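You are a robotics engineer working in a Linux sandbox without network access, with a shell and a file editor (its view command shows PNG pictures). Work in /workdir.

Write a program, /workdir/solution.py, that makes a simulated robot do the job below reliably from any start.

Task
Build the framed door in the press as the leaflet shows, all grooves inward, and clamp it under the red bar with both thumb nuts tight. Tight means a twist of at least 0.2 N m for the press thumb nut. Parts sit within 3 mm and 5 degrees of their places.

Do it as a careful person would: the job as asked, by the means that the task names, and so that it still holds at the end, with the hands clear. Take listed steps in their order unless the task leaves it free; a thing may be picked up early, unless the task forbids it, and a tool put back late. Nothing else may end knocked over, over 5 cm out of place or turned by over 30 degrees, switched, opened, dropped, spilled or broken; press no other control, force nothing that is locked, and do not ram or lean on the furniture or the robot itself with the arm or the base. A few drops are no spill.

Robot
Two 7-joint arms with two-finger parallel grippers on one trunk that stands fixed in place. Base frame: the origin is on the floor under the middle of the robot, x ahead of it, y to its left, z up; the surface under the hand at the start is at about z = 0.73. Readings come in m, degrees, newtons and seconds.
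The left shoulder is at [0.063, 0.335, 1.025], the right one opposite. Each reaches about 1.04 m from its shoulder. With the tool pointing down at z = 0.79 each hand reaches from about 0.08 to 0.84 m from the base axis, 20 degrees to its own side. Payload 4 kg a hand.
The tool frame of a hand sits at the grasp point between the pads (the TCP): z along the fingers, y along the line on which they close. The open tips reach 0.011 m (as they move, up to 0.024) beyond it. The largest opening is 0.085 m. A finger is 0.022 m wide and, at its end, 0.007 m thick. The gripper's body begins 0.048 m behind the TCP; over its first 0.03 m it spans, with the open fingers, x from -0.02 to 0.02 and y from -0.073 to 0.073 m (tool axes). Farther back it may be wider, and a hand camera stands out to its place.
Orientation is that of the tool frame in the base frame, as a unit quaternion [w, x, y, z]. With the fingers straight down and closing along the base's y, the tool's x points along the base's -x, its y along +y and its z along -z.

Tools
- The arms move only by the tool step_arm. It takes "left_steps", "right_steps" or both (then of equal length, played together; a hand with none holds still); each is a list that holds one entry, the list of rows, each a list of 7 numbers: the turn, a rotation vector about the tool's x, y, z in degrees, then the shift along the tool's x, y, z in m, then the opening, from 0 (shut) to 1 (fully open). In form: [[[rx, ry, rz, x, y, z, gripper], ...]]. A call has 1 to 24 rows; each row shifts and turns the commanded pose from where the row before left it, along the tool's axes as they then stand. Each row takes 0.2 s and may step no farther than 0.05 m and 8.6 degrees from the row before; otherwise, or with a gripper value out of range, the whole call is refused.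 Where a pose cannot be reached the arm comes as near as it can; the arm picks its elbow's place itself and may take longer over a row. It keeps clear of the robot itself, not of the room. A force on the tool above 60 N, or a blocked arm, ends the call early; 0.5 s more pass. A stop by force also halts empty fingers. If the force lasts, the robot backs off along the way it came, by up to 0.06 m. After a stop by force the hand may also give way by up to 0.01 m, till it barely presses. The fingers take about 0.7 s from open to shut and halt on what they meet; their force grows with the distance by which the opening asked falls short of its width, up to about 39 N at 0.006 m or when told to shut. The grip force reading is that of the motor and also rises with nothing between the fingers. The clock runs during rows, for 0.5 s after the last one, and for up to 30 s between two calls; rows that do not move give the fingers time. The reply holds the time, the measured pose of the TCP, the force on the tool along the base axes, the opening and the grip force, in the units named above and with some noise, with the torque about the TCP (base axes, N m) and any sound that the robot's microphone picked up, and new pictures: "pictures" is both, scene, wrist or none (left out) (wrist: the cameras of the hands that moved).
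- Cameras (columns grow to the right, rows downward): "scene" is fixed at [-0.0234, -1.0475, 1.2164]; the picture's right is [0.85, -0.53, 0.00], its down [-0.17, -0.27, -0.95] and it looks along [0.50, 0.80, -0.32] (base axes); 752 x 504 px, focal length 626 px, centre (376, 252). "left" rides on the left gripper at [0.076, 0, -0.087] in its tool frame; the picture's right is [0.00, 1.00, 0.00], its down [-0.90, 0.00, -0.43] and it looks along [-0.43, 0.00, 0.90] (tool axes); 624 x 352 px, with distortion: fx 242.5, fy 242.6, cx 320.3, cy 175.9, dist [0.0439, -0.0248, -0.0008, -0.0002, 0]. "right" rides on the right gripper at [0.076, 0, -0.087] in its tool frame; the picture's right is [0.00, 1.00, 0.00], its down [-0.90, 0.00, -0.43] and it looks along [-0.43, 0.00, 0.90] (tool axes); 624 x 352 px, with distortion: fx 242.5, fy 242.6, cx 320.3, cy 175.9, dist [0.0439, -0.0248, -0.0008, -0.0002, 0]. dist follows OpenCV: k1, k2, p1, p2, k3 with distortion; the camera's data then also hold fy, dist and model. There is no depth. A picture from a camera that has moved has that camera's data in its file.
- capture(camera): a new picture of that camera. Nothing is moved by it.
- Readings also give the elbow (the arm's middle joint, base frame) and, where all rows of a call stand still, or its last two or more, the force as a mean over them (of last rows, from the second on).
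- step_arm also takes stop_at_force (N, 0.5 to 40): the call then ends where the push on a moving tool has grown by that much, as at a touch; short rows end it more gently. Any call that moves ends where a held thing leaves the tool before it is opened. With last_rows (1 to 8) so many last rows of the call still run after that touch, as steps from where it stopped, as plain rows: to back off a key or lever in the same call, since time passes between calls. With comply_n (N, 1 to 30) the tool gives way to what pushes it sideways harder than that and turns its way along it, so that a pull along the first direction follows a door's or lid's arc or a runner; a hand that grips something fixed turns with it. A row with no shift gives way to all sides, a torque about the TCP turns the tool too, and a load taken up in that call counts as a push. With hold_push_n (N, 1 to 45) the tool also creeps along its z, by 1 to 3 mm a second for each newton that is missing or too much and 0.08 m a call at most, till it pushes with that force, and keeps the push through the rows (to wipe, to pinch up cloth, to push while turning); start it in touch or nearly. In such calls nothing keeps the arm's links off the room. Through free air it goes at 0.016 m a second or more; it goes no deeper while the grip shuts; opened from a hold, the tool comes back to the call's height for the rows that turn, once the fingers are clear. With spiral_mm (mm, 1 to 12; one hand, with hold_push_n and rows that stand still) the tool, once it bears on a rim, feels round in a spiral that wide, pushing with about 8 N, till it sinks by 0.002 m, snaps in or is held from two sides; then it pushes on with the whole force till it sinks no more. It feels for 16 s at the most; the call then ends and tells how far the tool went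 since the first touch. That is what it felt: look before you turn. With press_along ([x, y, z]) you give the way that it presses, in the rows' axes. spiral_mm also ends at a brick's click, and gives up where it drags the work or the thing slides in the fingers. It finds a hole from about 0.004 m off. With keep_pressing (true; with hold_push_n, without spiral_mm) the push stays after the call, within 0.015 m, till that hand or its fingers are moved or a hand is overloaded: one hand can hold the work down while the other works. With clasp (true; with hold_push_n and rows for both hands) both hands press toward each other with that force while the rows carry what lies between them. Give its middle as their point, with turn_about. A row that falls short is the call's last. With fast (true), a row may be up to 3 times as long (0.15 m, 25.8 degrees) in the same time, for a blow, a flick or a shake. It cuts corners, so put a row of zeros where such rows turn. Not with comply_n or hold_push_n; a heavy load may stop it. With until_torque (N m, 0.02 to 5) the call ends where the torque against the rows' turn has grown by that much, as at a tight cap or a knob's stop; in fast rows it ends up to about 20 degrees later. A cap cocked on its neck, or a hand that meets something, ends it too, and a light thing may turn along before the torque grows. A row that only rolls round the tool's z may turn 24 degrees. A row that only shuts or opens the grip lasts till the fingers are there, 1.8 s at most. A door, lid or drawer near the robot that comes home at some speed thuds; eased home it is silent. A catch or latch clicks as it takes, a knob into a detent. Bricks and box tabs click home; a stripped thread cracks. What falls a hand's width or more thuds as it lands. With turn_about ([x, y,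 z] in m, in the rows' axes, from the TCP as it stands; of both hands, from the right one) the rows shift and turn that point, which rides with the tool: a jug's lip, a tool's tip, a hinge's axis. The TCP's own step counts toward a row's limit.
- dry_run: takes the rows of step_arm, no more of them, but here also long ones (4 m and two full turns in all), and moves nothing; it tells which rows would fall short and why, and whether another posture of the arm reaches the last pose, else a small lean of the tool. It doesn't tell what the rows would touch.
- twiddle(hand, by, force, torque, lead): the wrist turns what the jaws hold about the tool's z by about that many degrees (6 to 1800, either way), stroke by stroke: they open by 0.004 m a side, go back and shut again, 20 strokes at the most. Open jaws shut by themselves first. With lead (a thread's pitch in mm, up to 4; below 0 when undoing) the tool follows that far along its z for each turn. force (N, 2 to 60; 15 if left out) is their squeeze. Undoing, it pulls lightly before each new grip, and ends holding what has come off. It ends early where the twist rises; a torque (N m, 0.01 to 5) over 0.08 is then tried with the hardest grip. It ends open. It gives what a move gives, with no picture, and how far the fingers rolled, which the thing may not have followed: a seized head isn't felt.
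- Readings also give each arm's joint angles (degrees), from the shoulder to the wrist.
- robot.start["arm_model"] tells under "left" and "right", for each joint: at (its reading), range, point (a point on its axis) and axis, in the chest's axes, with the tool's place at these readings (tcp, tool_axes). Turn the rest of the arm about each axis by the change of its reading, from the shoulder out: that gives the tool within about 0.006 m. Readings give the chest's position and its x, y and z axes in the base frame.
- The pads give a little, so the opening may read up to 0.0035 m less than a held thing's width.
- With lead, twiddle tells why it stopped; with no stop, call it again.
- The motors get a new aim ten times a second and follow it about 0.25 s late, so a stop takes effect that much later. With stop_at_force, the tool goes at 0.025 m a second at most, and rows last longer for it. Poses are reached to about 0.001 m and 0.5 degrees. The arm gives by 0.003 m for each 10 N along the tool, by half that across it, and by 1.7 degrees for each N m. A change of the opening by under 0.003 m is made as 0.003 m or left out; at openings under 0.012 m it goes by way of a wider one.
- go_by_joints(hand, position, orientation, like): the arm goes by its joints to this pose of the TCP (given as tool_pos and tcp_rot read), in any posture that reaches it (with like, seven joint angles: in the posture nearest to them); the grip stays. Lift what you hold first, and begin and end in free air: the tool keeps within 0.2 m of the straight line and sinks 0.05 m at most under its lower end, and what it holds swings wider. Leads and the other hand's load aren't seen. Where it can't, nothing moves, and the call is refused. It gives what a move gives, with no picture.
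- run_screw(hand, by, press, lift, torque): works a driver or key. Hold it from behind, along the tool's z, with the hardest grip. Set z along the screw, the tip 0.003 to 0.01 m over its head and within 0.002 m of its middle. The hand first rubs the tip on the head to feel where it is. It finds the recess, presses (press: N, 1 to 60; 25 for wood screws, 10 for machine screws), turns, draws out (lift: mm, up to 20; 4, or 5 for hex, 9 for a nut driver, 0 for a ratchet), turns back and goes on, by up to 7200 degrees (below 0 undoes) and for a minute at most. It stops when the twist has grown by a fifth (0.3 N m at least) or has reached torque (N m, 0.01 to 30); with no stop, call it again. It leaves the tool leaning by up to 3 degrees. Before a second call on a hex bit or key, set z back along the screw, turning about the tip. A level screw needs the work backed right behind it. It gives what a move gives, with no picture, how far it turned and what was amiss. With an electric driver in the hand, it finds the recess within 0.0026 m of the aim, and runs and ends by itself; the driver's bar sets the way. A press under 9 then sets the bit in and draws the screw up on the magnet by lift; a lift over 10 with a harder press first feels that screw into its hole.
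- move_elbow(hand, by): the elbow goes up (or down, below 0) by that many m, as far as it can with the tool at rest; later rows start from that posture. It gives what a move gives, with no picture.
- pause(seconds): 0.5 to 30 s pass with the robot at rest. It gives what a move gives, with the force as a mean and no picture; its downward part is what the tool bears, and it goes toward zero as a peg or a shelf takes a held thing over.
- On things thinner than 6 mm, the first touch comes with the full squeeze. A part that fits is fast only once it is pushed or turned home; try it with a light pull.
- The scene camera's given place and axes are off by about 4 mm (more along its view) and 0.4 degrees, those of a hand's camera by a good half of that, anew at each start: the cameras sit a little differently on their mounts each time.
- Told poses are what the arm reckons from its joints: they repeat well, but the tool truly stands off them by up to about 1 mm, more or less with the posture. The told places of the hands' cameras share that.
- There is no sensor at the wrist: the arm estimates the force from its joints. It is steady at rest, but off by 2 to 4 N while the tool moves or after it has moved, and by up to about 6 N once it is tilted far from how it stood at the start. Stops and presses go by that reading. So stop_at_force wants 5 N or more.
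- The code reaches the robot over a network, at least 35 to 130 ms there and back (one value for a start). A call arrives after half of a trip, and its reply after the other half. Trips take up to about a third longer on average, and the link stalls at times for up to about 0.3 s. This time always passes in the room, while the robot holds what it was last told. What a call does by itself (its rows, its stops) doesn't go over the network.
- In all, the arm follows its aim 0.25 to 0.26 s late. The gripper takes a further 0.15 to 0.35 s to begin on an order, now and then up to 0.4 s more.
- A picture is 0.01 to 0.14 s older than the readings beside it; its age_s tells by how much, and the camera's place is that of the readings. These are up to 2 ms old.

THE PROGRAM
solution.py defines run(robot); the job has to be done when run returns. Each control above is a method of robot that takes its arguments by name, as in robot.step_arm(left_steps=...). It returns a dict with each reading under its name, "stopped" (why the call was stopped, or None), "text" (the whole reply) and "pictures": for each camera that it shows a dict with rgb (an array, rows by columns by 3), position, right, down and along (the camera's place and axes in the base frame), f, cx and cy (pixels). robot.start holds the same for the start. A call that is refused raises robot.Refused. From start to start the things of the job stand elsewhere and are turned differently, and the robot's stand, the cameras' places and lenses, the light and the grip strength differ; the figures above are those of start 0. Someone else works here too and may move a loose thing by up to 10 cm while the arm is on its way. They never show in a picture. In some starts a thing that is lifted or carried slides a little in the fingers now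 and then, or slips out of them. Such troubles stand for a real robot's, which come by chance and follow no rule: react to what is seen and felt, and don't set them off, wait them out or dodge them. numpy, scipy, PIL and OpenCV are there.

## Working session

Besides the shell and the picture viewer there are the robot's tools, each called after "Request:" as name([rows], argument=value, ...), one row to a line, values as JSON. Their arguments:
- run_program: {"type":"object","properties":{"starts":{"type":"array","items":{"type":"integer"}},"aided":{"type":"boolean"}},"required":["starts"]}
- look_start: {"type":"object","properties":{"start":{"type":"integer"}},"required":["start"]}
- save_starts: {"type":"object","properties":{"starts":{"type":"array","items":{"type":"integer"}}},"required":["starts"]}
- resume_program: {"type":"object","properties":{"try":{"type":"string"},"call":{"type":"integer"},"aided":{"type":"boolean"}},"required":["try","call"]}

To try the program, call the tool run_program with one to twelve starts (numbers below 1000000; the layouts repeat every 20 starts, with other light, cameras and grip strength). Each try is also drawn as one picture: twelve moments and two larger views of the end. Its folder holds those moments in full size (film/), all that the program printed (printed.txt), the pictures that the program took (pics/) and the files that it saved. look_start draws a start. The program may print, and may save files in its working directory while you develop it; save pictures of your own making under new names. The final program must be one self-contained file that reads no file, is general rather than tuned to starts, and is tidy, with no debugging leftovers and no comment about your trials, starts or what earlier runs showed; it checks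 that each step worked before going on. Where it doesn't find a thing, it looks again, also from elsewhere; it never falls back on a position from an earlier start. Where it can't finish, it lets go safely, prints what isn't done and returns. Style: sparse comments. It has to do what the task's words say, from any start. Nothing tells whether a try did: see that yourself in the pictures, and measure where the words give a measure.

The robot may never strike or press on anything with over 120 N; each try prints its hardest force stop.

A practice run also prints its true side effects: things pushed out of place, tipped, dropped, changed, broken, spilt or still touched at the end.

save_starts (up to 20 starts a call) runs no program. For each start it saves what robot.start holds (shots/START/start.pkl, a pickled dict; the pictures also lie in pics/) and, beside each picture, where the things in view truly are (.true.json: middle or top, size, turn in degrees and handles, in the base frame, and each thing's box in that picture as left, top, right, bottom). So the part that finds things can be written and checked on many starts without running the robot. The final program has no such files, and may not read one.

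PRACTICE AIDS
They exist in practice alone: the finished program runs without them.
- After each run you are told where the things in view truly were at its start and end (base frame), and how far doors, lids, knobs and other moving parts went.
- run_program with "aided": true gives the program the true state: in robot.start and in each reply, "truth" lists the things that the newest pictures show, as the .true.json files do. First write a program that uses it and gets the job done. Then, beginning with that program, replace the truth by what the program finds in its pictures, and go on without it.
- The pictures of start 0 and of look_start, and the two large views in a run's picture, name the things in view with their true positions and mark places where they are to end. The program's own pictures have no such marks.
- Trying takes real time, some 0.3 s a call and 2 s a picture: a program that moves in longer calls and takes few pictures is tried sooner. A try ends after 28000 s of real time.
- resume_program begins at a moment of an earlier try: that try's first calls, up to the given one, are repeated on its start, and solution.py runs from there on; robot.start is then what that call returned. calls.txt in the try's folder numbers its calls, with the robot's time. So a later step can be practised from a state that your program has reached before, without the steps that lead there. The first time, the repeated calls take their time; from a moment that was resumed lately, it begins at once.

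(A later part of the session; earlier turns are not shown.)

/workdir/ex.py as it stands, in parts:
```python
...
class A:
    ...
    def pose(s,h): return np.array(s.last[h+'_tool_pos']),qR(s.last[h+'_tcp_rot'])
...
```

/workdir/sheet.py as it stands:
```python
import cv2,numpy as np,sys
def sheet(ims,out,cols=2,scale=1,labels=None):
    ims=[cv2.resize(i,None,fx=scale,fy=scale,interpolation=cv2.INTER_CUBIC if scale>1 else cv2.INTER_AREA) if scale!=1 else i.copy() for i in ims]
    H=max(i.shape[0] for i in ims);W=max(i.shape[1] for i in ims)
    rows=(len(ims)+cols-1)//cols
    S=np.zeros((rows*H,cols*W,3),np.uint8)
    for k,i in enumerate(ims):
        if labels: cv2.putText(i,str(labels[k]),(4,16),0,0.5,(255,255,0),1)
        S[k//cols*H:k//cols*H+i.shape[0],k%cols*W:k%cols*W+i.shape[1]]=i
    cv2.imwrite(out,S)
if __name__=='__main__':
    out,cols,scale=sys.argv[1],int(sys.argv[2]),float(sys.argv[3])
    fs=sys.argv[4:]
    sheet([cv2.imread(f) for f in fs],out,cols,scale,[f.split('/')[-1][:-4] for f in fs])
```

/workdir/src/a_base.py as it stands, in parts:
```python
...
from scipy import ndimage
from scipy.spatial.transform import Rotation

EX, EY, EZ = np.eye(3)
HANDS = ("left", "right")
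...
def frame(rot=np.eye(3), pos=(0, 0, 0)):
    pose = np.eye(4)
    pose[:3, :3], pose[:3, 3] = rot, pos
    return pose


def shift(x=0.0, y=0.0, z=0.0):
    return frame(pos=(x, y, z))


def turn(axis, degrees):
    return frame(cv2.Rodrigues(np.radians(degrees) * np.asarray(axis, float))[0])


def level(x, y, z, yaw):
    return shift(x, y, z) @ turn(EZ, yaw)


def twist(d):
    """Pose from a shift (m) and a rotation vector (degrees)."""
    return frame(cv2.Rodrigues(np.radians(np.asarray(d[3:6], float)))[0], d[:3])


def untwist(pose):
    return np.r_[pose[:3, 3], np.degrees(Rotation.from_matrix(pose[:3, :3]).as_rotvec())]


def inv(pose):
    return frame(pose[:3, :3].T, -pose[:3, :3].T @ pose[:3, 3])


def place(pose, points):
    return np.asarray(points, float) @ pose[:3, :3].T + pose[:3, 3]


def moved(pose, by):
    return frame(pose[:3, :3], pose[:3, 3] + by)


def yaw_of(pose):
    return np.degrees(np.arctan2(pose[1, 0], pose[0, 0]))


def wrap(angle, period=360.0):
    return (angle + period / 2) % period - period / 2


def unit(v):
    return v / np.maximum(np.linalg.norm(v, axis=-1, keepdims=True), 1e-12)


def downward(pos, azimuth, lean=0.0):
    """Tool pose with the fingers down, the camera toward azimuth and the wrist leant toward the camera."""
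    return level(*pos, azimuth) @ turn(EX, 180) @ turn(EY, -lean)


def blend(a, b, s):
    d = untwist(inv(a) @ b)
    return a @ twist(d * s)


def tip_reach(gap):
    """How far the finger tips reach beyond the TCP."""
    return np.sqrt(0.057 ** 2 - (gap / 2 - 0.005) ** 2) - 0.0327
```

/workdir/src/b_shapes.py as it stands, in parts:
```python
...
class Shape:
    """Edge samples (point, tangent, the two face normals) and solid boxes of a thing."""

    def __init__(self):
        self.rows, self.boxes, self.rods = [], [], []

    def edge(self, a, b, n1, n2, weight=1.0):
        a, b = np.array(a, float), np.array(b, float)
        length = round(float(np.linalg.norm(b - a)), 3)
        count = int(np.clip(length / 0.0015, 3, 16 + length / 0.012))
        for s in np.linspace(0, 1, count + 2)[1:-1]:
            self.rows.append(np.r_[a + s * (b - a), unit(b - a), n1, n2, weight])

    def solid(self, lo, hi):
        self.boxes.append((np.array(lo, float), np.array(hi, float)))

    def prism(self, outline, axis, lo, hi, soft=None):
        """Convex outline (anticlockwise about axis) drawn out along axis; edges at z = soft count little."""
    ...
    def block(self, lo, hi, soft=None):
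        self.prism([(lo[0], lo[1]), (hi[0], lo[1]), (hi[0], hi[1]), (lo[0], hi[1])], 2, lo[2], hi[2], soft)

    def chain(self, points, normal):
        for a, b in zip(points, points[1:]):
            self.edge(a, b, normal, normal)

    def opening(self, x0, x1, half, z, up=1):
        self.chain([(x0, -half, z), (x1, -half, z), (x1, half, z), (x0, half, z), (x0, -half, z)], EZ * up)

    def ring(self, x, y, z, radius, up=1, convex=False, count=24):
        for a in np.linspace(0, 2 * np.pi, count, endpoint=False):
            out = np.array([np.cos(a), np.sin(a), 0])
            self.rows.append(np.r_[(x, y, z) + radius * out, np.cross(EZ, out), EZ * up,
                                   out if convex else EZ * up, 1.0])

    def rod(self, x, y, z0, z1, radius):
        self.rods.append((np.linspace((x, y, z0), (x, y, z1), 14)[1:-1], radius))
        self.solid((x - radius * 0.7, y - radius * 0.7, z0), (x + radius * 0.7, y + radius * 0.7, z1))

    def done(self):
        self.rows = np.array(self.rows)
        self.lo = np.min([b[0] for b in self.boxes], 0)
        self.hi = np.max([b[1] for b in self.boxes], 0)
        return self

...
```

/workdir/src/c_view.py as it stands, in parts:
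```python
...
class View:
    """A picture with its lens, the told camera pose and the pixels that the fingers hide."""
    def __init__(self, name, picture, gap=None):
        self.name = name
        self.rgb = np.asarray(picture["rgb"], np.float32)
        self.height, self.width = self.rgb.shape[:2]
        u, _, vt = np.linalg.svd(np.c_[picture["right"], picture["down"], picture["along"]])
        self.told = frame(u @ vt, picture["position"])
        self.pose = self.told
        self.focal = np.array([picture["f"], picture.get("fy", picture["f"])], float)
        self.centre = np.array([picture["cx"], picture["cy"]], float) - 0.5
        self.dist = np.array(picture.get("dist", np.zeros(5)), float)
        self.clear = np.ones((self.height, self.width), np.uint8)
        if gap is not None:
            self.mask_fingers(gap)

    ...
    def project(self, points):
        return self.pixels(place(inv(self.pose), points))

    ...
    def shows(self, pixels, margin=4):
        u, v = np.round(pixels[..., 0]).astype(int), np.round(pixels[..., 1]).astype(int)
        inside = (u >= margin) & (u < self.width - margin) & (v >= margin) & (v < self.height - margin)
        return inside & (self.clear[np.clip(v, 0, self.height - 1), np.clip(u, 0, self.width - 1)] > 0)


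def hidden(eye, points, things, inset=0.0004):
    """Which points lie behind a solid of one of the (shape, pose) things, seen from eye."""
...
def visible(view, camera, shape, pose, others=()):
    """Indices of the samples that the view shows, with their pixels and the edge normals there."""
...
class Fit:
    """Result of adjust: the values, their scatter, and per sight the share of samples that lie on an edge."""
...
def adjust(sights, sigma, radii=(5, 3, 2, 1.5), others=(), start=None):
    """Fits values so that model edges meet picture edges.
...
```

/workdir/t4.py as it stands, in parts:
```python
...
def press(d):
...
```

View /workdir/v/a.png

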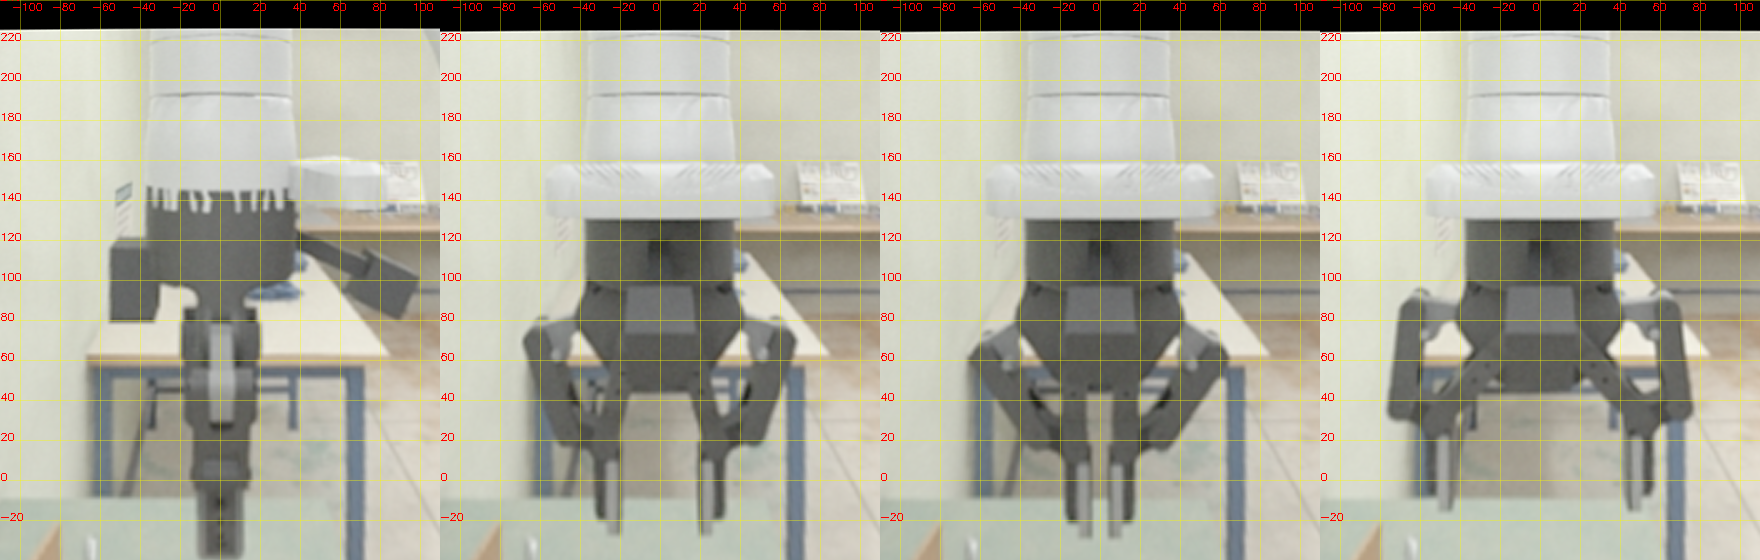

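View /workdir/v/b.png

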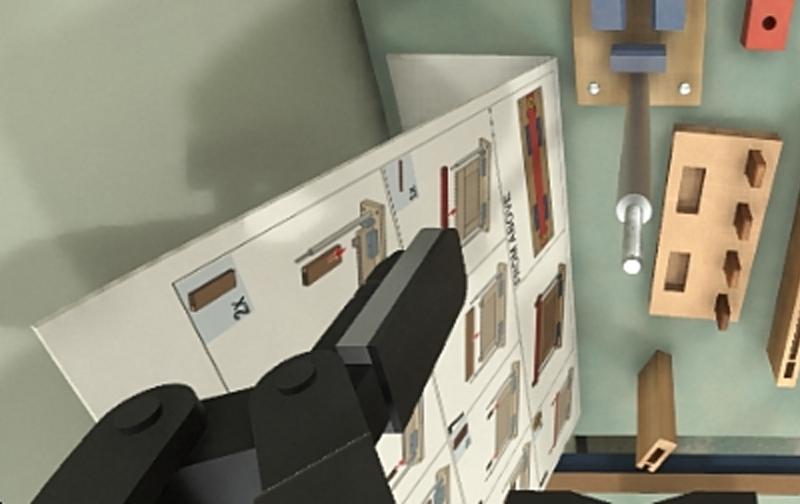

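```bash
cd /workdir
cat > src/b2_parts.py <<'EOF'

# Sizes in m. Each part's x runs along its length, y through its thickness.
BASE_H, GUIDE_H = 0.018, 0.0254
POST_U, POST_H, STUD_H = 0.178, 0.190, 0.228
STILE_H, RAIL_H, TENON_H, PANEL_H, BAR_H, NUT_H = 0.045, 0.1, 0.038, 0.114, 0.022, 0.018
MORTISE_U, RAIL_U, PANEL_SUNK = 0.127, 0.1275, 0.008
HOLDER_H, HOLDER_FLOOR, TENON_PITCH, TENON_ROW = 0.018, 0.006, 0.052, -0.024


def press_shape():
    s = Shape("blue")
    s.block((-0.1997, -0.0497, -BASE_H), (0.1997, 0.0497, 0), soft=-BASE_H)
    h = GUIDE_H
    for a in (-1, 1):
        for b in (-1, 1):
            outline = [(b * y, z) for y, z in ((0.0093, 0), (0.0321, 0), (0.0321, h), (0.0121, h), (0.0093, h - 0.003))]
            s.prism(outline[::b], 0, *sorted((a * 0.065, a * 0.135)), soft=0)
            s.spots += [(a * u, b * 0.022, h) for u in (0.072, 0.086, 0.114, 0.128)]
        outline = [(z, a * x) for x, z in ((0.1502, 0), (0.1653, 0), (0.1653, h), (0.1533, h), (0.1502, h - 0.003))]
        s.prism(outline[::-a], 1, -0.02, 0.02, soft=0)
        s.rod(a * POST_U, 0, 0.03, POST_H, 0.008)
        s.rod(a * POST_U, 0, POST_H, STUD_H - 0.004, 0.004)
        s.ring(a * POST_U, 0, POST_H, 0.008, convex=True)
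    return s.done()


def box_shape(tone, length, width, height, counts):
    s = Shape(tone)
    half = np.array([length, width, height]) / 2
    s.block(-half, half, soft=-half[2])
    s.spots = list(itertools.product(*(np.linspace(-h, h, 2 * n + 1)[1::2] for h, n in zip(half, counts))))
    return s


def stile_shape():
    s = box_shape("wood", 0.3, 0.018, STILE_H, (12, 1, 2))
    for x0, x1, half in ((0.1159, 0.1381, 0.00415), (-0.1381, -0.1159, 0.00415), (-0.1129, 0.1129, 0.0033)):
        s.opening(x0, x1, half, STILE_H / 2)
    return s.done()


def rail_shape():
    """The groove is on the +x side."""
    s = box_shape("wood", 0.045, 0.018, RAIL_H, (3, 1, 4))
    x, g = 0.0225, 0.0034
    s.rows = [r for r in s.rows if r[0] < x - 1e-6 or abs(r[1]) > g]
    for up in (-1, 1):
        z = up * RAIL_H / 2
        s.opening(-0.0106, 0.0116, 0.00415, z, up)
        s.chain([(x, -g, z), (x - 0.008, -g, z), (x - 0.008, g, z), (x, g, z)], EZ * up)
        s.edge((x, up * g, -RAIL_H / 2), (x, up * g, RAIL_H / 2), EX, EX)
    return s.done()


def tenon_shape():
    s = Shape("dark wood")
    half, cut, rise = np.array([0.011, 0.004, TENON_H / 2]), 0.0014, 0.0024
    corners = [np.array(c) for c in ((1, -1, 1), (1, 1, 1), (-1, 1, 1), (-1, -1, 1))]
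    faces = [EX, EY, -EX, -EY]
    for i, up in itertools.product(range(4), (-1, 1)):
        ends = [corners[j % 4] * (1, 1, up) for j in (i, i + 1)]
        foot, top = [e * (half - (0, 0, rise)) for e in ends], [e * (half - (cut, cut, 0)) for e in ends]
        slope, before = (unit(faces[j] * rise + EZ * up * cut) for j in (i, i - 1))
        s.edge(*foot, faces[i], slope)
        s.edge(*top, slope, EZ * up)
        s.edge(foot[0], top[0], slope, before, 0.3)
        if up > 0:
            s.edge(foot[0], foot[0] * (1, 1, -1), faces[i], faces[i - 1])
    s.solid(-half + (0, 0, rise), half - (0, 0, rise))
    s.solid(-half + (cut, cut, 0), half - (cut, cut, 0))
    s.spots = list(itertools.product((-0.007, 0, 0.007), [0], (-0.003, 0.007, 0.015)))
    return s.done()


def bar_shape():
    s = box_shape("red", 0.3955, 0.0296, BAR_H, (9, 2, 1))
    for a, up in itertools.product((-1, 1), (-1, 1)):
        s.ring(a * POST_U, 0, up * BAR_H / 2, 0.0049, up)
    return s.done()


def nut_shape():
    s = Shape("brass")
    for up in (-1, 1):
        s.ring(0, 0, up * NUT_H / 2, 0.0128, up, convex=True, count=36)
        s.ring(0, 0, up * NUT_H / 2, 0.00425, up)
    s.rod(0, 0, -NUT_H / 2, NUT_H / 2, 0.0128)
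    s.spots = [(0.0085 * np.cos(a), 0.0085 * np.sin(a), NUT_H / 2) for a in np.arange(8) * np.pi / 4]
    done = s.done()
    done.lo, done.hi = -np.array([0.013, 0.013, NUT_H / 2]), np.array([0.013, 0.013, NUT_H / 2])
    return done


def holder_shape():
    """The block that the tenons stand in, with its two wide pockets on the +y side."""
    s = box_shape("wood", 0.2, 0.09, HOLDER_H, (6, 3, 1))
    for a in (-1, 1):
        x0, x1, y0, y1, z = a * 0.045 - 0.0235, a * 0.045 + 0.0235, 0.01, 0.03, HOLDER_H / 2
        s.chain([(x0, y0, z), (x1, y0, z), (x1, y1, z), (x0, y1, z), (x0, y0, z)], EZ)
    return s.done()


def leaflet_shape():
    """The leaning board; its foot runs along x and it leans toward +y."""
    s = Shape("white")
    top = np.array([0, 0.1055, 0.29])
    left, right = EX * -0.21, EX * 0.21
    s.chain([left, right, right + top, left + top, left], unit(np.cross(EX, top)))
    for k in np.arange(12) / 12:
        s.solid(left + top * k, right + top * (k + 1 / 12) + EY * 0.004)
    s.spots = [left * a + top * k for a in np.linspace(-0.95, 0.95, 10) for k in (0.02, 0.33)]
    return s.done()


PRESS, STILE, RAIL, TENON, BAR, NUT = press_shape(), stile_shape(), rail_shape(), tenon_shape(), bar_shape(), nut_shape()
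PANEL = box_shape("wood", 0.224, 0.006, PANEL_H, (9, 1, 4)).done()
HOLDER, LEAFLET = holder_shape(), leaflet_shape()

EOF
mv src/b_shapes.py src/b1_shapes.py
python3 - <<'EOF'
import re
p='/workdir/src/b1_shapes.py'; s=open(p).read()
s=s.replace('''    def __init__(self):
        self.rows, self.boxes, self.rods = [], [], []
''','''    def __init__(self, tone=None):
        self.tone = tone
        self.rows, self.boxes, self.rods, self.spots = [], [], [], []
''').replace('''        self.rows = np.array(self.rows)
''','''        self.rows, self.spots = np.array(self.rows), np.array(self.spots, float)
''').replace('"""Edge samples (point, tangent, the two face normals) and solid boxes of a thing."""','"""A thing\'s edge samples (point, tangent, two face normals, weight), solid boxes and spots of its colour."""')
open(p,'w').write(s)
EOF
cat > src/d_search.py <<'EOF'

# ---------------------------------------------------------------- finding things

def hues(view):
    light = np.log(cv2.GaussianBlur(view.rgb, (0, 0), 0.8) + 8)
    return light[..., 0] - light[..., 1], light[..., 1] - light[..., 2]


def bench_hue(view, z):
    """Red and yellow cast of the green bench in this camera."""
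    grid = np.stack(np.meshgrid(np.arange(0.3, 0.75, 0.005), np.arange(-0.55, 0.45, 0.005), [z]), -1).reshape(-1, 3)
    pixels = view.project(grid)
    u, v = np.round(pixels[view.shows(pixels)]).astype(int).T
    red, yellow = (h[v, u] for h in hues(view))
    warm = yellow > np.median(yellow) - 0.15
    green = warm & (red <= np.percentile(red[warm], 35))
    return np.median(red[green]), np.median(yellow[green])


def ramp(x, lo, hi):
    return np.clip((x - lo) / (hi - lo), 0, 1)


def tone_map(view, tone):
    """How well each pixel has the named colour, from 0 to 1."""
    if tone not in view.tones:
        red, yellow = (h - c for h, c in zip(hues(view), view.cast))
        match = {
            "wood": lambda: ramp(red, 0.09, 0.16) * ramp(red, 0.68, 0.58) * ramp(yellow, 0.58, 0.48) * ramp(yellow, -0.04, 0.02),
            "dark wood": lambda: ramp(red, 0.27, 0.36) * ramp(yellow, 0.08, 0.14) * ramp(yellow, 0.62, 0.5),
            "red": lambda: ramp(red, 0.45, 0.6) * ramp(yellow, 0.3, 0.2),
            "brass": lambda: ramp(yellow, 0.3, 0.42) * ramp(yellow - red, 0.03, 0.13),
            "blue": lambda: ramp(yellow, -0.14, -0.24),
            "white": lambda: ramp(red, 0.01, 0.05) * ramp(red, 0.22, 0.16) * ramp(yellow, 0.08, 0.03) * ramp(yellow, -0.2, -0.14),
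            "green": lambda: ramp(red, 0.14, 0.1) * ramp(yellow, -0.16, -0.1),
        }[tone]()
        view.tones[tone] = match.astype(np.float32)
    return view.tones[tone]


def tone_share(views, shape, pose, others=()):
    """Mean colour match of a thing's spots over the views that show them."""
    points, values = place(pose, shape.spots), []
    for view in views:
        pixels = view.project(points)
        u, v = np.round(pixels[view.shows(pixels) & ~hidden(view.pose[:3, 3], points, others)]).astype(int).T
        values += list(tone_map(view, shape.tone)[v, u])
    return np.mean(values) if values else 0.0


class Plan:
    """The views, laid onto level planes over a patch of the bench."""

    def __init__(self, views, lo, hi, cell):
        self.views, self.cell = views, cell
        self.xs, self.ys = (np.arange(a, b, cell) for a, b in zip(lo, hi))
        self.cache = {}

    def lookups(self, z):
        key = round(z, 3)
        if key not in self.cache:
            rough = np.stack(np.meshgrid(self.xs[0] + 4 * self.cell * np.arange(len(self.xs) // 4 + 2),
                                         self.ys[0] + 4 * self.cell * np.arange(len(self.ys) // 4 + 2),
                                         [z], indexing="ij"), -1)[:, :, 0]
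            fine = np.stack(np.meshgrid(np.arange(len(self.ys)) / 4, np.arange(len(self.xs)) / 4), -1)
            self.cache[key] = []
            for view in self.views:
                pixels = cv2.remap(view.project(rough).astype(np.float32), fine.astype(np.float32), None, cv2.INTER_LINEAR)
                seen = view.shows(pixels) & (view.pose[2, 3] > z + 0.04)
                if seen.any():
                    self.cache[key].append((view, pixels, seen))
        return self.cache[key]

    def mean(self, z, layer, unseen):
        total, count = unseen * 0.2, np.full((len(self.xs), len(self.ys)), 0.2, np.float32)
        for view, pixels, seen in self.lookups(z):
            total, count = total + layer(view, pixels) * seen, count + seen
        return (total / count).astype(np.float32)

    def tone(self, z, tone, unseen=0.6):
        return self.mean(z, lambda view, pixels: cv2.remap(tone_map(view, tone), pixels, None, cv2.INTER_LINEAR), unseen)

    def edges(self, z, bins):
        """Edge strength for each direction of the edge."""
        def layer(view, pixels):
            flat = cv2.remap(cv2.GaussianBlur(np.sqrt(view.rgb + 40) * 26, (0, 0), 0.6), pixels, None, cv2.INTER_LINEAR)
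            gx, gy = (cv2.Sobel(flat, cv2.CV_32F, *d, scale=1 / 8) for d in ((0, 1), (1, 0)))
            xx, xy, yy = (gx * gx).sum(2), (gx * gy).sum(2), (gy * gy).sum(2)
            power = xx + yy + 1e-6
            strength = ramp(np.sqrt(power), 2, 12)
            return np.array([strength * (0.5 + ((yy - xx) * np.cos(a) / 2 - xy * np.sin(a)) / power) ** 3
                             for a in np.arange(bins, dtype=np.float32) * 2 * np.pi / bins])
        return self.mean(z, layer, 0.25) * np.ones((bins, 1, 1), np.float32)


def candidates(views, shape, rest, lo, hi, yaws, count=4, cell=0.002, edge_z=None):
    """Likeliest poses of a thing that lies as rest does, shifted into the patch lo..hi and turned by one of yaws."""
    bins = 12
    points, tangents = place(rest, shape.rows[:, :3]), shape.rows[:, 3:6] @ rest[:3, :3].T
    edge_z = points[:, 2].max() if edge_z is None else edge_z
    keep = np.flatnonzero((np.abs(points[:, 2] - edge_z) < 0.0008) & (np.abs(tangents[:, 2]) < 0.1))
    keep = keep[np.linspace(0, len(keep) - 1, min(len(keep), 120)).astype(int)]
    points, tangents, spots = points[keep], tangents[keep], place(rest, shape.spots)
    pad = int(np.linalg.norm(np.r_[points, spots][:, :2], axis=1).max() / cell) + 2
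    plan = Plan(views, np.array(lo) - pad * cell, np.array(hi) + pad * cell, cell)
    tones = {z: plan.tone(z, shape.tone) for z in set(spots[:, 2].round(3))}
    edges = ndimage.gaussian_filter(plan.edges(edge_z, bins), (0, 0.6, 0.6))
    nx, ny = len(plan.xs) - 2 * pad, len(plan.ys) - 2 * pad
    best, best_yaw = np.zeros((nx, ny)), np.zeros((nx, ny))
    for yaw in yaws:
        spin = turn(EZ, yaw)
        cells = np.round(place(spin, spots)[:, :2] / cell).astype(int) + pad
        colour = sum(tones[z][i:i + nx, j:j + ny] for (i, j), z in zip(cells, spots[:, 2].round(3))) / len(spots)
        i, j = np.nonzero(colour > max(0.62, colour.max() - 0.3))
        cells = np.round(place(spin, points)[:, :2] / cell).astype(int) + pad
        heading = np.round((np.degrees(np.arctan2(tangents[:, 1], tangents[:, 0])) + yaw) / 180 * bins).astype(int) % bins
        score = edges[heading, i[:, None] + cells[:, 0], j[:, None] + cells[:, 1]].mean(1) * colour[i, j] ** 2
        better = score > best[i, j]
        best[i[better], j[better]], best_yaw[i[better], j[better]] = score[better], yaw
    i, j = np.nonzero((best > 0) & (best == ndimage.maximum_filter(best, 7)))
    order = np.argsort(-best[i, j])[:count]
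    return [level(plan.xs[a + pad], plan.ys[b + pad], 0, best_yaw[a, b]) @ rest for a, b in zip(i[order], j[order])]


def refine(views, shape, pose, others=(), leeway=(0.004, 0.004, 0.001, 0.01, 0.01, 4), radii=(4, 3, 2, 1.5)):
    """Edge fit of a pose; leeway is given along and about the base axes."""
    def at(x):
        return moved(shift(*pose[:3, 3]) @ twist([0, 0, 0, *x[3:]]) @ frame(pose[:3, :3]), x[:3])

    views = [v for v in views if len(visible(v, v.pose, shape, pose, others)[0]) > 8]
    if not views:
        return pose, Fit(np.zeros(6), np.array(leeway), [0], [0])
    fit = adjust(lambda x: [(v, v.pose, shape, at(x)) for v in views], leeway, radii, others)
    return at(fit.values), fit

EOF
sed -i 's/        self.clear = np.ones((self.height, self.width), np.uint8)/        self.cast, self.tones = (0.0, 0.0), {}\n&/' src/c_view.py
cat > t8.py <<'EOF'
exec(open('dev.py').read())
out={}
for i in range(20):
    s=pickle.load(open(f'shots/{i}/start.pkl','rb')); vs=[View(h,s['pictures'][h],.085) for h in HANDS]
    for v in vs: v.cast=bench_hue(v,.73)
    t=time.time()
    c=candidates(vs,PRESS,shift(z=.748),(.35,-.35),(.75,.1),np.arange(78,102,1.5),2,edge_z=.748+GUIDE_H)
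    P,f=refine(vs,PRESS,c[0],leeway=(.004,.004,.004,.01,.01,3))
    L=candidates(vs,LEAFLET,shift(z=.73),(P[0,3]-.02,P[1,3]+.2),(P[0,3]+.2,P[1,3]+.55),np.arange(-105,-75,1.),3,edge_z=.73)
    L=max([refine(vs,LEAFLET,l,leeway=(.005,.02,.001,.01,.01,2),radii=(8,5,3,2)) for l in L],key=lambda r:r[1].share) if L else None
    u=place(P,[(-.127,0,0),(.127,0,0)])
    print(i,P[:3,3],round(yaw_of(P),1),round(f.share,2),'Lreach',np.hypot(*(u[0,:2]-[.063,.335])).round(3),'Rreach',np.hypot(*(u[1,:2]-[.063,-.335])).round(3),'leaf',(L[0][:2,3],round(yaw_of(L[0]),1),round(L[1].share,2)) if L else None,round(time.time()-t,1),np.round(vs[0].cast,2))
    out[i]=P
pickle.dump(out,open('press.pkl','wb'))
EOF
python3 t8.py | sed 's/np.float64//g'
```

```text
0 [ 0.482  -0.1786  0.7485] 90.2 0.82 Lreach 0.766 Rreach 0.506 leaf (array([0.5614, 0.2239]), (-89.8), (0.5)) 0.3 [-0.05  0.17]
1 [ 0.533  -0.1788  0.7473] 90.0 0.72 Lreach 0.795 Rreach 0.549 leaf (array([0.6057, 0.2198]), (-88.4), (0.95)) 0.3 [-0.09  0.11]
2 [ 0.4839 -0.0314  0.7491] 90.2 0.73 Lreach 0.649 Rreach 0.602 leaf (array([0.5576, 0.3743]), (-89.9), (0.86)) 0.3 [-0.09  0.16]
3 [ 0.4808 -0.0304  0.7487] 90.1 0.89 Lreach 0.646 Rreach 0.601 leaf (array([0.5491, 0.3462]), (-90.2), (0.95)) 0.3 [-0.09  0.13]
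4 [ 0.6324 -0.0777  0.7483] 89.7 0.59 Lreach 0.784 Rreach 0.688 leaf (array([0.681 , 0.2816]), (-84.6), (0.75)) 0.3 [-0.1   0.11]
5 [ 0.4849 -0.1767  0.7413] 90.0 0.72 Lreach 0.765 Rreach 0.509 leaf (array([0.5531, 0.1802]), (-90.6), (0.92)) 0.3 [-0.06  0.12]
6 [ 0.5836 -0.0822  0.7491] 89.7 0.72 Lreach 0.753 Rreach 0.645 leaf (array([0.6394, 0.2454]), (-82.6), (0.62)) 0.3 [-0.06  0.16]
7 [ 0.5805 -0.1285  0.7549] 90.0 0.69 Lreach 0.785 Rreach 0.616 leaf (array([0.6545, 0.2562]), (-86.6), (0.91)) 0.3 [-0.07  0.11]
8 [ 0.5325 -0.1266  0.7503] 90.1 0.77 Lreach 0.753 Rreach 0.577 leaf (array([0.6064, 0.2657]), (-89.8), (0.94)) 0.3 [-0.12  0.07]
9 [ 0.6355 -0.1312  0.7428] 89.7 0.72 Lreach 0.824 Rreach 0.662 leaf (array([0.7078, 0.2649]), (-90.3), (0.85)) 0.3 [-0.09  0.11]
10 [ 0.6304 -0.0822  0.7518] 91.1 0.68 Lreach 0.788 Rreach 0.681 leaf (array([0.706, 0.312]), (-89.7), (0.83)) 0.3 [-0.05  0.11]
11 [ 0.6322 -0.1828  0.7481] 90.0 0.88 Lreach 0.86 Rreach 0.634 leaf (array([0.7032, 0.1525]), (-88.4), (0.92)) 0.3 [-0.17  0.05]
12 [ 0.4794 -0.1794  0.7457] 90.1 0.67 Lreach 0.765 Rreach 0.503 leaf (array([0.5532, 0.213 ]), (-90.1), (0.57)) 0.3 [-0.1   0.12]
13 [ 0.586  -0.078   0.7459] 89.9 0.82 Lreach 0.752 Rreach 0.649 leaf (array([0.6511, 0.3059]), (-88.6), (0.97)) 0.3 [-0.07  0.13]
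14 [ 0.4822 -0.1294  0.7433] 89.9 0.76 Lreach 0.725 Rreach 0.535 leaf (array([0.5614, 0.2664]), (-90.3), (0.61)) 0.3 [-0.12  0.09]
15 [ 0.4844 -0.0797  0.7488] 89.6 0.63 Lreach 0.686 Rreach 0.57 leaf (array([0.5622, 0.29  ]), (-88.9), (0.71)) 0.3 [-0.1   0.14]
16 [ 0.4839 -0.0299  0.7469] 90.1 0.87 Lreach 0.648 Rreach 0.603 leaf (array([0.5468, 0.3543]), (-85.0), (0.95)) 0.3 [-0.09  0.1 ]
17 [ 0.4793 -0.0333  0.7444] 89.9 0.55 Lreach 0.647 Rreach 0.598 leaf (array([0.625 , 0.4496]), (-97.4), (0.61)) 0.3 [-0.06  0.1 ]
18 [ 0.6297 -0.1276  0.7526] 89.7 0.84 Lreach 0.817 Rreach 0.659 leaf (array([0.7062, 0.2631]), (-90.6), (0.92)) 0.3 [-0.09  0.09]
19 [ 0.5827 -0.1274  0.7503] 89.9 0.81 Lreach 0.786 Rreach 0.618 leaf (array([0.6567, 0.2653]), (-90.5), (0.67)) 0.3 [-0.04  0.12]
```

```bash
cd /workdir
sed -i 's/^from scipy.spatial.transform import Rotation/from scipy.sparse.csgraph import dijkstra\n&/' src/a_base.py
cat > src/e_space.py <<'EOF'

# ---------------------------------------------------------------- free space
# A stance is the tool's (x, y, z, azimuth, lean), as downward takes them.

WRIST, UPPER_ARM, FOREARM = 0.3095, 0.4208, 0.3143
STANCE_SCALE = np.array([1, 1, 1, 0.004, 0.005])


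def pose_of(stance):
    return downward(stance[:3], stance[3], stance[4])


def stance_of(pose, near=0.0):
    azimuth = near + wrap(np.degrees(np.arctan2(pose[0, 1], -pose[1, 1])) - near)
    outward = turn(EZ, azimuth)[:3, 0]
    return np.r_[pose[:3, 3], azimuth, np.degrees(np.arctan2(-pose[:3, 2] @ outward, -pose[2, 2]))]


def raised(stance, by):
    return stance + np.array([0, 0, by, 0, 0])


def between(a, b, step):
    count = int(np.linalg.norm((b - a) * STANCE_SCALE) / step) + 1
    return np.linspace(a, b, count + 1)[1:]


def hand_boxes(gap):
    """Corners (lo, hi) of boxes that hold the hand, in the tool frame."""
    g, tip = gap / 2, tip_reach(gap)
    boxes = [((-0.02, -0.045, -0.1), (0.02, 0.045, -0.044)), ((-0.056, -0.018, -0.122), (-0.028, 0.018, -0.079)),
             ((0.058, -0.017, -0.118), (0.1, 0.017, -0.08)), ((0.03, -0.012, -0.127), (0.08, 0.012, -0.1)),
             ((0.03, -0.048, -0.164), (0.081, 0.048, -0.133))]
    for x, y0, y1, z0, z1 in ((0.011, g, g + 0.008, tip - 0.04, tip), (0.011, g, g + 0.014, tip - 0.04, tip - 0.006),
                              (0.015, g, g + 0.035, -0.045, tip - 0.04), (0.02, g, max(0.068, g + 0.035), -0.096, -0.034)):
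        boxes += [((-x, y0, z0), (x, y1, z1)), ((-x, -y1, z0), (x, -y0, z1))]
    return np.array(boxes)


def box_distance(points, boxes):
    """Least distance from the points to the boxes; below 0 where one is inside."""
    if not len(points):
        return 1.0
    beyond = np.maximum(boxes[:, None, 0] - points, points - boxes[:, None, 1])
    return float((np.sqrt((np.maximum(beyond, 0) ** 2).sum(2)) + np.minimum(beyond.max(2), 0)).min())


def rod_distance(points, a, b, radius):
    if not len(points):
        return 1.0
    s = np.clip((points - a) @ (b - a) / ((b - a) @ (b - a)), 0, 1)
    return float(np.linalg.norm(points - a - s[:, None] * (b - a), axis=1).min()) - radius


def corners(boxes):
    return np.vstack([list(itertools.product(*box.T)) for box in boxes])


def skin(boxes, spacing):
    """Points over the faces of the boxes."""
    points = []
    for lo, hi in boxes:
        grid = np.stack(np.meshgrid(*(np.linspace(a, b, int((b - a) / spacing) + 2) for a, b in zip(lo, hi))), -1)
        grid = grid.reshape(-1, 3)
        points.append(grid[(np.isclose(grid, lo) | np.isclose(grid, hi)).any(1)])
    return np.vstack(points)


class Space:
    """Where one arm may go, with its fingers at gap and a load (boxes in the tool frame) between them."""

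    def __init__(self, arm, points, floor, wall, gap, load=()):
        self.arm, self.points, self.floor, self.wall = arm, points.astype(np.float32), floor, wall
        self.boxes = np.array([*hand_boxes(gap), *load], np.float32)
        self.corners = corners(self.boxes)
        self.lo, self.hi = self.corners.min(0) - 0.04, self.corners.max(0) + 0.04

    def clearance(self, pose):
        local = ((self.points - pose[:3, 3].astype(np.float32)) @ pose[:3, :3].astype(np.float32))
        near = local[((local > self.lo) & (local < self.hi)).all(1)]
        outer = place(pose, self.corners)
        wrist = pose[:3, 3] - WRIST * pose[:3, 2]
        forearm = wrist + 0.25 * unit(self.arm.shoulder - wrist)
        tall = self.points[self.points[:, 2] > min(wrist[2], forearm[2]) - 0.09]
        return min(0.04, box_distance(near, self.boxes), outer[:, 2].min() - self.floor,
                   self.wall - max(outer[:, 0].max(), wrist[0] + 0.05),
                   rod_distance(local[(local[:, 2] < -0.05) & (np.abs(local[:, :2]) < 0.1).all(1)],
                                -0.125 * EZ, -WRIST * EZ, 0.04),
                   rod_distance(tall, wrist, forearm, 0.05))

    def allows(self, stance, margin):
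        return self.arm.ease(stance) > 0 and self.clearance(pose_of(stance)) >= margin

    def route(self, start, goal, margin=0.018):
        """Stances that lead from start to goal, or None."""
        ends = [(end, self.clearance(pose_of(end)) - 0.002, min(self.arm.ease(end), 0) - 1e-6) for end in (start, goal)]

        def free(stance):
            need, slack = margin, 0
            for end, room, ease in ends:
                away = np.linalg.norm((stance - end) * STANCE_SCALE)
                need, slack = min(need, room + 0.15 * max(away - 0.03, 0)), min(slack, ease + 0.5 * max(away - 0.05, 0))
            return self.arm.ease(stance) >= slack and self.clearance(pose_of(stance)) >= need

        def open_between(a, b):
            stances = between(a, b, 0.012)
            return all(free(s) for s in (*stances[4::6], *stances))

        if open_between(start, goal):
            return [goal]
        rng = np.random.default_rng(1)
        nodes = [start, goal] + [raised(end, h) for end in (start, goal) for h in (0.04, 0.09, 0.15, 0.22)]
        known = {}
        for spread in (0.08, 0.15, 0.25):
            for _ in range(70):
                node = start + (goal - start) * np.clip(rng.uniform(-0.3, 1.3), 0, 1) + rng.normal(size=5) * spread * (1, 1, 0, 40, 40)
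                node[3:] += (goal - start)[3:] * rng.uniform(-0.3, 0.3)
                node[2] = rng.uniform(min(start[2], goal[2]), self.floor + 0.45)
                if free(node):
                    nodes.append(node)
            scaled = np.array(nodes) * STANCE_SCALE
            cost = np.linalg.norm(scaled[:, None] - scaled, axis=2) + 0.03
            for (i, j), ok in known.items():
                cost[i, j] = cost[j, i] = cost[i, j] * ok
            for _ in range(400):
                before, chain = dijkstra(cost, indices=0, return_predecessors=True)[1], [1]
                while chain[0] > 0:
                    chain.insert(0, before[chain[0]])
                if chain[0] < 0:
                    break
                for i, j in zip(chain, chain[1:]):
                    if (i, j) not in known:
                        known[i, j] = open_between(nodes[i], nodes[j])
                    if not known[i, j]:
                        cost[i, j] = cost[j, i] = 0
                        break
                else:
                    return [nodes[i] for i in chain[1:]]
        return None

EOF
cat > src/f_arm.py <<'EOF'

# ---------------------------------------------------------------- an arm

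FULL_GAP = 0.085


class Arm:
    """Moves one hand to absolute poses and keeps its latest readings."""

    def __init__(self, robot, name):
        self.robot, self.name = robot, name
        self.side = 1 if name == "left" else -1
        self.shoulder = np.add(robot.start["chest position"], robot.start["arm_model"][name]["point"][1])
        self.offset, self.camera_error = np.zeros(3), np.eye(4)
        self.opening, self.cast = FULL_GAP, (0.0, 0.0)
        self.stance = np.array([0, 0, 0, 180.0, 0])
        self.read(robot.start)
        self.aim = self.tool

    def read(self, reply):
        w, x, y, z = reply[self.name + "_tcp_rot"]
        self.tool = frame(Rotation.from_quat([x, y, z, w]).as_matrix(), reply[self.name + "_tool_pos"] + self.offset)
        self.gap, self.force = reply[self.name + "_finger_gap"], np.array(reply[self.name + "_wrist_force"])
        self.moment, self.joints = np.array(reply[self.name + "_moment"]), reply[self.name + "_joint angles"]
        self.elbow = np.array(reply[self.name + "_elbow"])
        self.reply, self.stopped = reply, reply.get("stopped")
        picture = reply.get("pictures", {}).get(self.name)
        self.view = None
        if picture is not None:
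            self.view = View(self.name, picture, self.gap)
            self.tool = frame(self.view.told[:3, :3] @ MOUNT[:3, :3].T, self.tool[:3, 3])
            self.view.tool, self.view.cast = self.tool, self.cast
            self.view.pose = self.tool @ MOUNT @ self.camera_error
        self.stance = stance_of(self.tool, self.stance[3])

    def heading(self, stance):
        wrist = pose_of(stance)[:3] @ (0, 0, -WRIST, 1)
        return np.degrees(np.arctan2(*(wrist - self.shoulder)[1::-1]))

    def unwound(self, stance):
        """The same stance with the azimuth that lies within the last joint's travel."""
        middle = self.heading(stance) + 180 + self.side * 165
        return np.r_[stance[:3], middle + wrap(stance[3] - middle), stance[4]]

    def ease(self, stance):
        """How far (about in m) a stance is from the arm's limits; below 0 it is out of reach."""
        pose = pose_of(stance)
        span = pose[:3, 3] - WRIST * pose[:3, 2] - self.shoulder
        length = np.linalg.norm(span)
        if not 0.27 < length < 0.724:
            return min(length - 0.27, 0.724 - length)
        sag = np.arccos((length ** 2 + FOREARM ** 2 - UPPER_ARM ** 2) / (2 * length * FOREARM))
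        along = span / length
        forearm = along * np.cos(sag) - unit(EZ - along * along[2]) * np.sin(sag)
        bend = np.degrees(np.arccos(np.clip(forearm @ pose[:3, 2], -1, 1)))
        wound = stance[3] - np.degrees(np.arctan2(span[1], span[0])) - 180 - self.side * 165
        return min(length - 0.27, 0.724 - length, (112 - bend) * 0.004, (181 - abs(wound)) * 0.002, span[0] - 0.1)

    def rows(self, poses):
        rows, last = [], self.aim
        for pose in poses:
            d = untwist(inv(last) @ pose)
            rows.append([*map(float, d[3:]), *map(float, d[:3]), min(self.opening / FULL_GAP, 1.0)])
            last = pose
        return rows

    def play(self, poses, look=False, touching=False, **options):
        """One row for each pose. Returns why it stopped, or None."""
        poses = list(poses) + [poses[-1]] * (2 if look else 0)
        for i in range(0, len(poses), 24):
            part, last = poses[i:i + 24], i + 24 >= len(poses)
            travel = np.linalg.norm(untwist(inv(self.aim) @ part[-1]) * (1, 1, 1, 0.004, 0.004, 0.004))
            self.stance[3] = self.azimuth_after(part)
            self.read(self.robot.step_arm(**{self.name + "_steps": [self.rows(part)]}, **options,
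                                          pictures="wrist" if look and last else "none"))
            if self.stopped:
                self.stance = stance_of(self.tool, self.stance[3])
                self.aim = self.tool
                return self.stopped
            self.aim = part[-1]
            miss = untwist(inv(self.aim) @ self.tool)
            if not touching and np.linalg.norm(miss[:3]) < 0.004 and np.linalg.norm(miss[3:]) < 1.5:
                self.aim = blend(self.aim, self.tool, float(np.clip(0.15 + 3 * travel, 0, 0.6)))
        return None

    def azimuth_after(self, poses):
        azimuth = self.stance[3]
        for pose in poses:
            azimuth = stance_of(pose, azimuth)[3]
        return azimuth

    def line(self, goal, step=0.02, **options):
        """Straight to a pose nearby."""
        d = untwist(inv(self.aim) @ goal)
        count = int(max(np.linalg.norm(d[:3]) / step, np.linalg.norm(d[3:]) / min(6.0, step * 600)) - 1e-6) + 1
        return self.play([blend(self.aim, goal, (i + 1) / count) for i in range(count)], **options)

    def path(self, stances, step=0.036):
        poses, last = [], stance_of(self.aim, self.stance[3])
        for stance in stances:
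            count = int(max(np.linalg.norm((stance - last)[:3]) / step, np.linalg.norm((stance - last)[3:]) / 7.5)) + 1
            poses += [pose_of(s) for s in np.linspace(last, stance, count + 1)[1:]]
            last = stance
        return poses

    def follow(self, stances, **options):
        return self.play(self.path(stances), **options)

    def falls_short(self, stances):
        """The robot's own word on a string of stances: None, or why it would fall short."""
        poses, last = [], stance_of(self.aim, self.stance[3])
        for stance in stances:
            count = int(np.linalg.norm((stance - last)[3:]) / 50) + 1
            poses += [pose_of(s) for s in np.linspace(last, stance, count + 1)[1:]]
            last = stance
        try:
            reply = self.robot.dry_run(**{self.name + "_steps": [self.rows(poses[:24])]})
        except self.robot.Refused:
            return None
        return reply.get(self.name + " hand would fall short")

    def set_gap(self, opening, **options):
        self.opening = opening
        return self.play([self.aim], **options)

    def look(self):
        self.play([self.aim], look=True, touching=True)
        return self.view

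EOF
cat > src/g_bench.py <<'EOF'

# ---------------------------------------------------------------- the bench

FLIP = turn(EX, 180)
WALL_BEHIND = 0.235
STAND = box_shape("wood", 0.15, 0.07, 0.024, (1, 1, 1)).done()


class Thing:
    def __init__(self, name, shape, pose):
        self.name, self.shape, self.pose = name, shape, pose
        self.fitted = False
        boxes = [(shape.lo, shape.hi)] if len(shape.boxes) < 3 else list(shape.boxes)
        boxes += [(a[0] - (r, r, 0.01), a[-1] + (r, r, 0.004 + 0.9 * r)) for a, r in shape.rods if shape is PRESS]
        self.skin = skin(boxes, 0.014 if shape is LEAFLET else 0.008)


class Bench:
    """Both arms and all that is known about the things before them."""

    def __init__(self, robot):
        self.robot = robot
        self.arms = [Arm(robot, name) for name in HANDS]
        self.things, self.held = [], {}
        self.z = 0.73
        self.press = None

    def other(self, arm):
        return self.arms[arm is self.arms[0]]

    def solids(self, *without):
        return [(t.shape, t.pose) for t in self.things if t not in without]

    def space(self, arm, gap=None, load=None, grip=None, without=(), alone=False):
        """Free space for an arm; load is a thing held at grip. With alone, the other hand doesn't count."""
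        points = [place(t.pose, t.skin) for t in self.things if t is not load and t not in without]
        if not alone:
            other = self.other(arm)
            shank = [((-0.04, -0.04, -WRIST - 0.04), (0.04, 0.04, -0.1))]
            points.append(place(other.tool, skin([*hand_boxes(other.gap), *np.array(shank)], 0.025)))
        boxes = []
        if load is not None:
            count = int((load.shape.hi - load.shape.lo).max() / 0.03) + 1
            cuts = np.linspace(0, 1, count + 1)
            axis = np.eye(3)[np.argmax(load.shape.hi - load.shape.lo)] * (load.shape.hi - load.shape.lo)
            for a, b in zip(cuts, cuts[1:]):
                piece = place(grip, corners([np.array([load.shape.lo + a * axis, load.shape.hi - (1 - b) * axis])]))
                boxes.append((piece.min(0), piece.max(0)))
        wall = self.press.pose[0, 3] + WALL_BEHIND if self.press else 0.7
        return Space(arm, np.vstack(points), self.z, wall, arm.opening if gap is None else gap, boxes)

    def find_press(self, views):
        for pose in candidates(views, PRESS, shift(z=self.z + BASE_H), (0.35, -0.4), (0.8, 0.25),
                               np.arange(70, 110, 1.5), 2, edge_z=self.z + BASE_H + GUIDE_H):
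            pose, fit = refine(views, PRESS, pose, leeway=(0.004, 0.004, 0.001, 0.01, 0.01, 3))
            if fit.share > 0.4 and fit.matched.sum() > 300:
                return pose
        return None

    def tour(self, arm):
        """Pictures of this arm's half of the bench and of the press, from high up and from several sides."""
        x, y = self.press.pose[:2, 3]
        views = []
        for dx, dy, dz, spin, lean in ((-0.14, 0.24, 0.35, 0, 0), (-0.02, 0.42, 0.37, 25, 0), (-0.08, 0.16, 0.35, 90, 0),
                                       (-0.02, 0.22, 0.35, 180, -25), (-0.05, 0.0, 0.32, 180, -35), (-0.06, 0.14, 0.33, 250, 10)):
            stance = np.array([x + dx, y + arm.side * dy, self.z + dz, 180 + arm.side * spin, lean])
            for _ in range(30):
                if arm.ease(stance) > 0.02:
                    break
                stance[:2] += 0.1 * ((0.42, arm.side * 0.25) - stance[:2])
            arm.follow([stance], look=True)
            views.append(arm.view)
        return views

    def rest_stance(self, arm):
        return np.array([0.36, arm.side * 0.52, self.z + 0.42, 180 + arm.side * 90, 0])

EOF
cat > build.py <<'EOF'
import glob,sys
src=''.join(open(f).read() for f in sorted(glob.glob('/workdir/src/*.py')))
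for extra in sys.argv[1:]: src+='\n\n'+open(extra).read()
open('/workdir/solution.py','w').write(src.rstrip()+'\n')
EOF
cat > x1.py <<'EOF'
def run(robot):
    import pickle
    b=Bench(robot); views=[]
    for a in b.arms:
        a.cast=a.view.cast=bench_hue(a.view,b.z); views.append(a.view)
    b.press=Thing('press',PRESS,b.find_press(views)); b.things.append(b.press)
    print(robot.dry_run(right_steps=[[[0,0,0,0,0,0.01,1]]]))
    r=b.arms[1]; r.follow([b.rest_stance(r)])
    for a in b.arms:
        vs=b.tour(a); views+=vs
        print(a.name,a.stance.round(2),a.joints)
        a.follow([b.rest_stance(a)]); print(a.stance.round(2),a.joints,a.elbow)
    pickle.dump([(v.name,v.rgb.astype(np.uint8),{k:x for k,x in v.__dict__.items() if k not in('rgb','tones')}) for v in views],open('views.pkl','wb'))
EOF
python3 build.py x1.py
```

```text
(no output)
```

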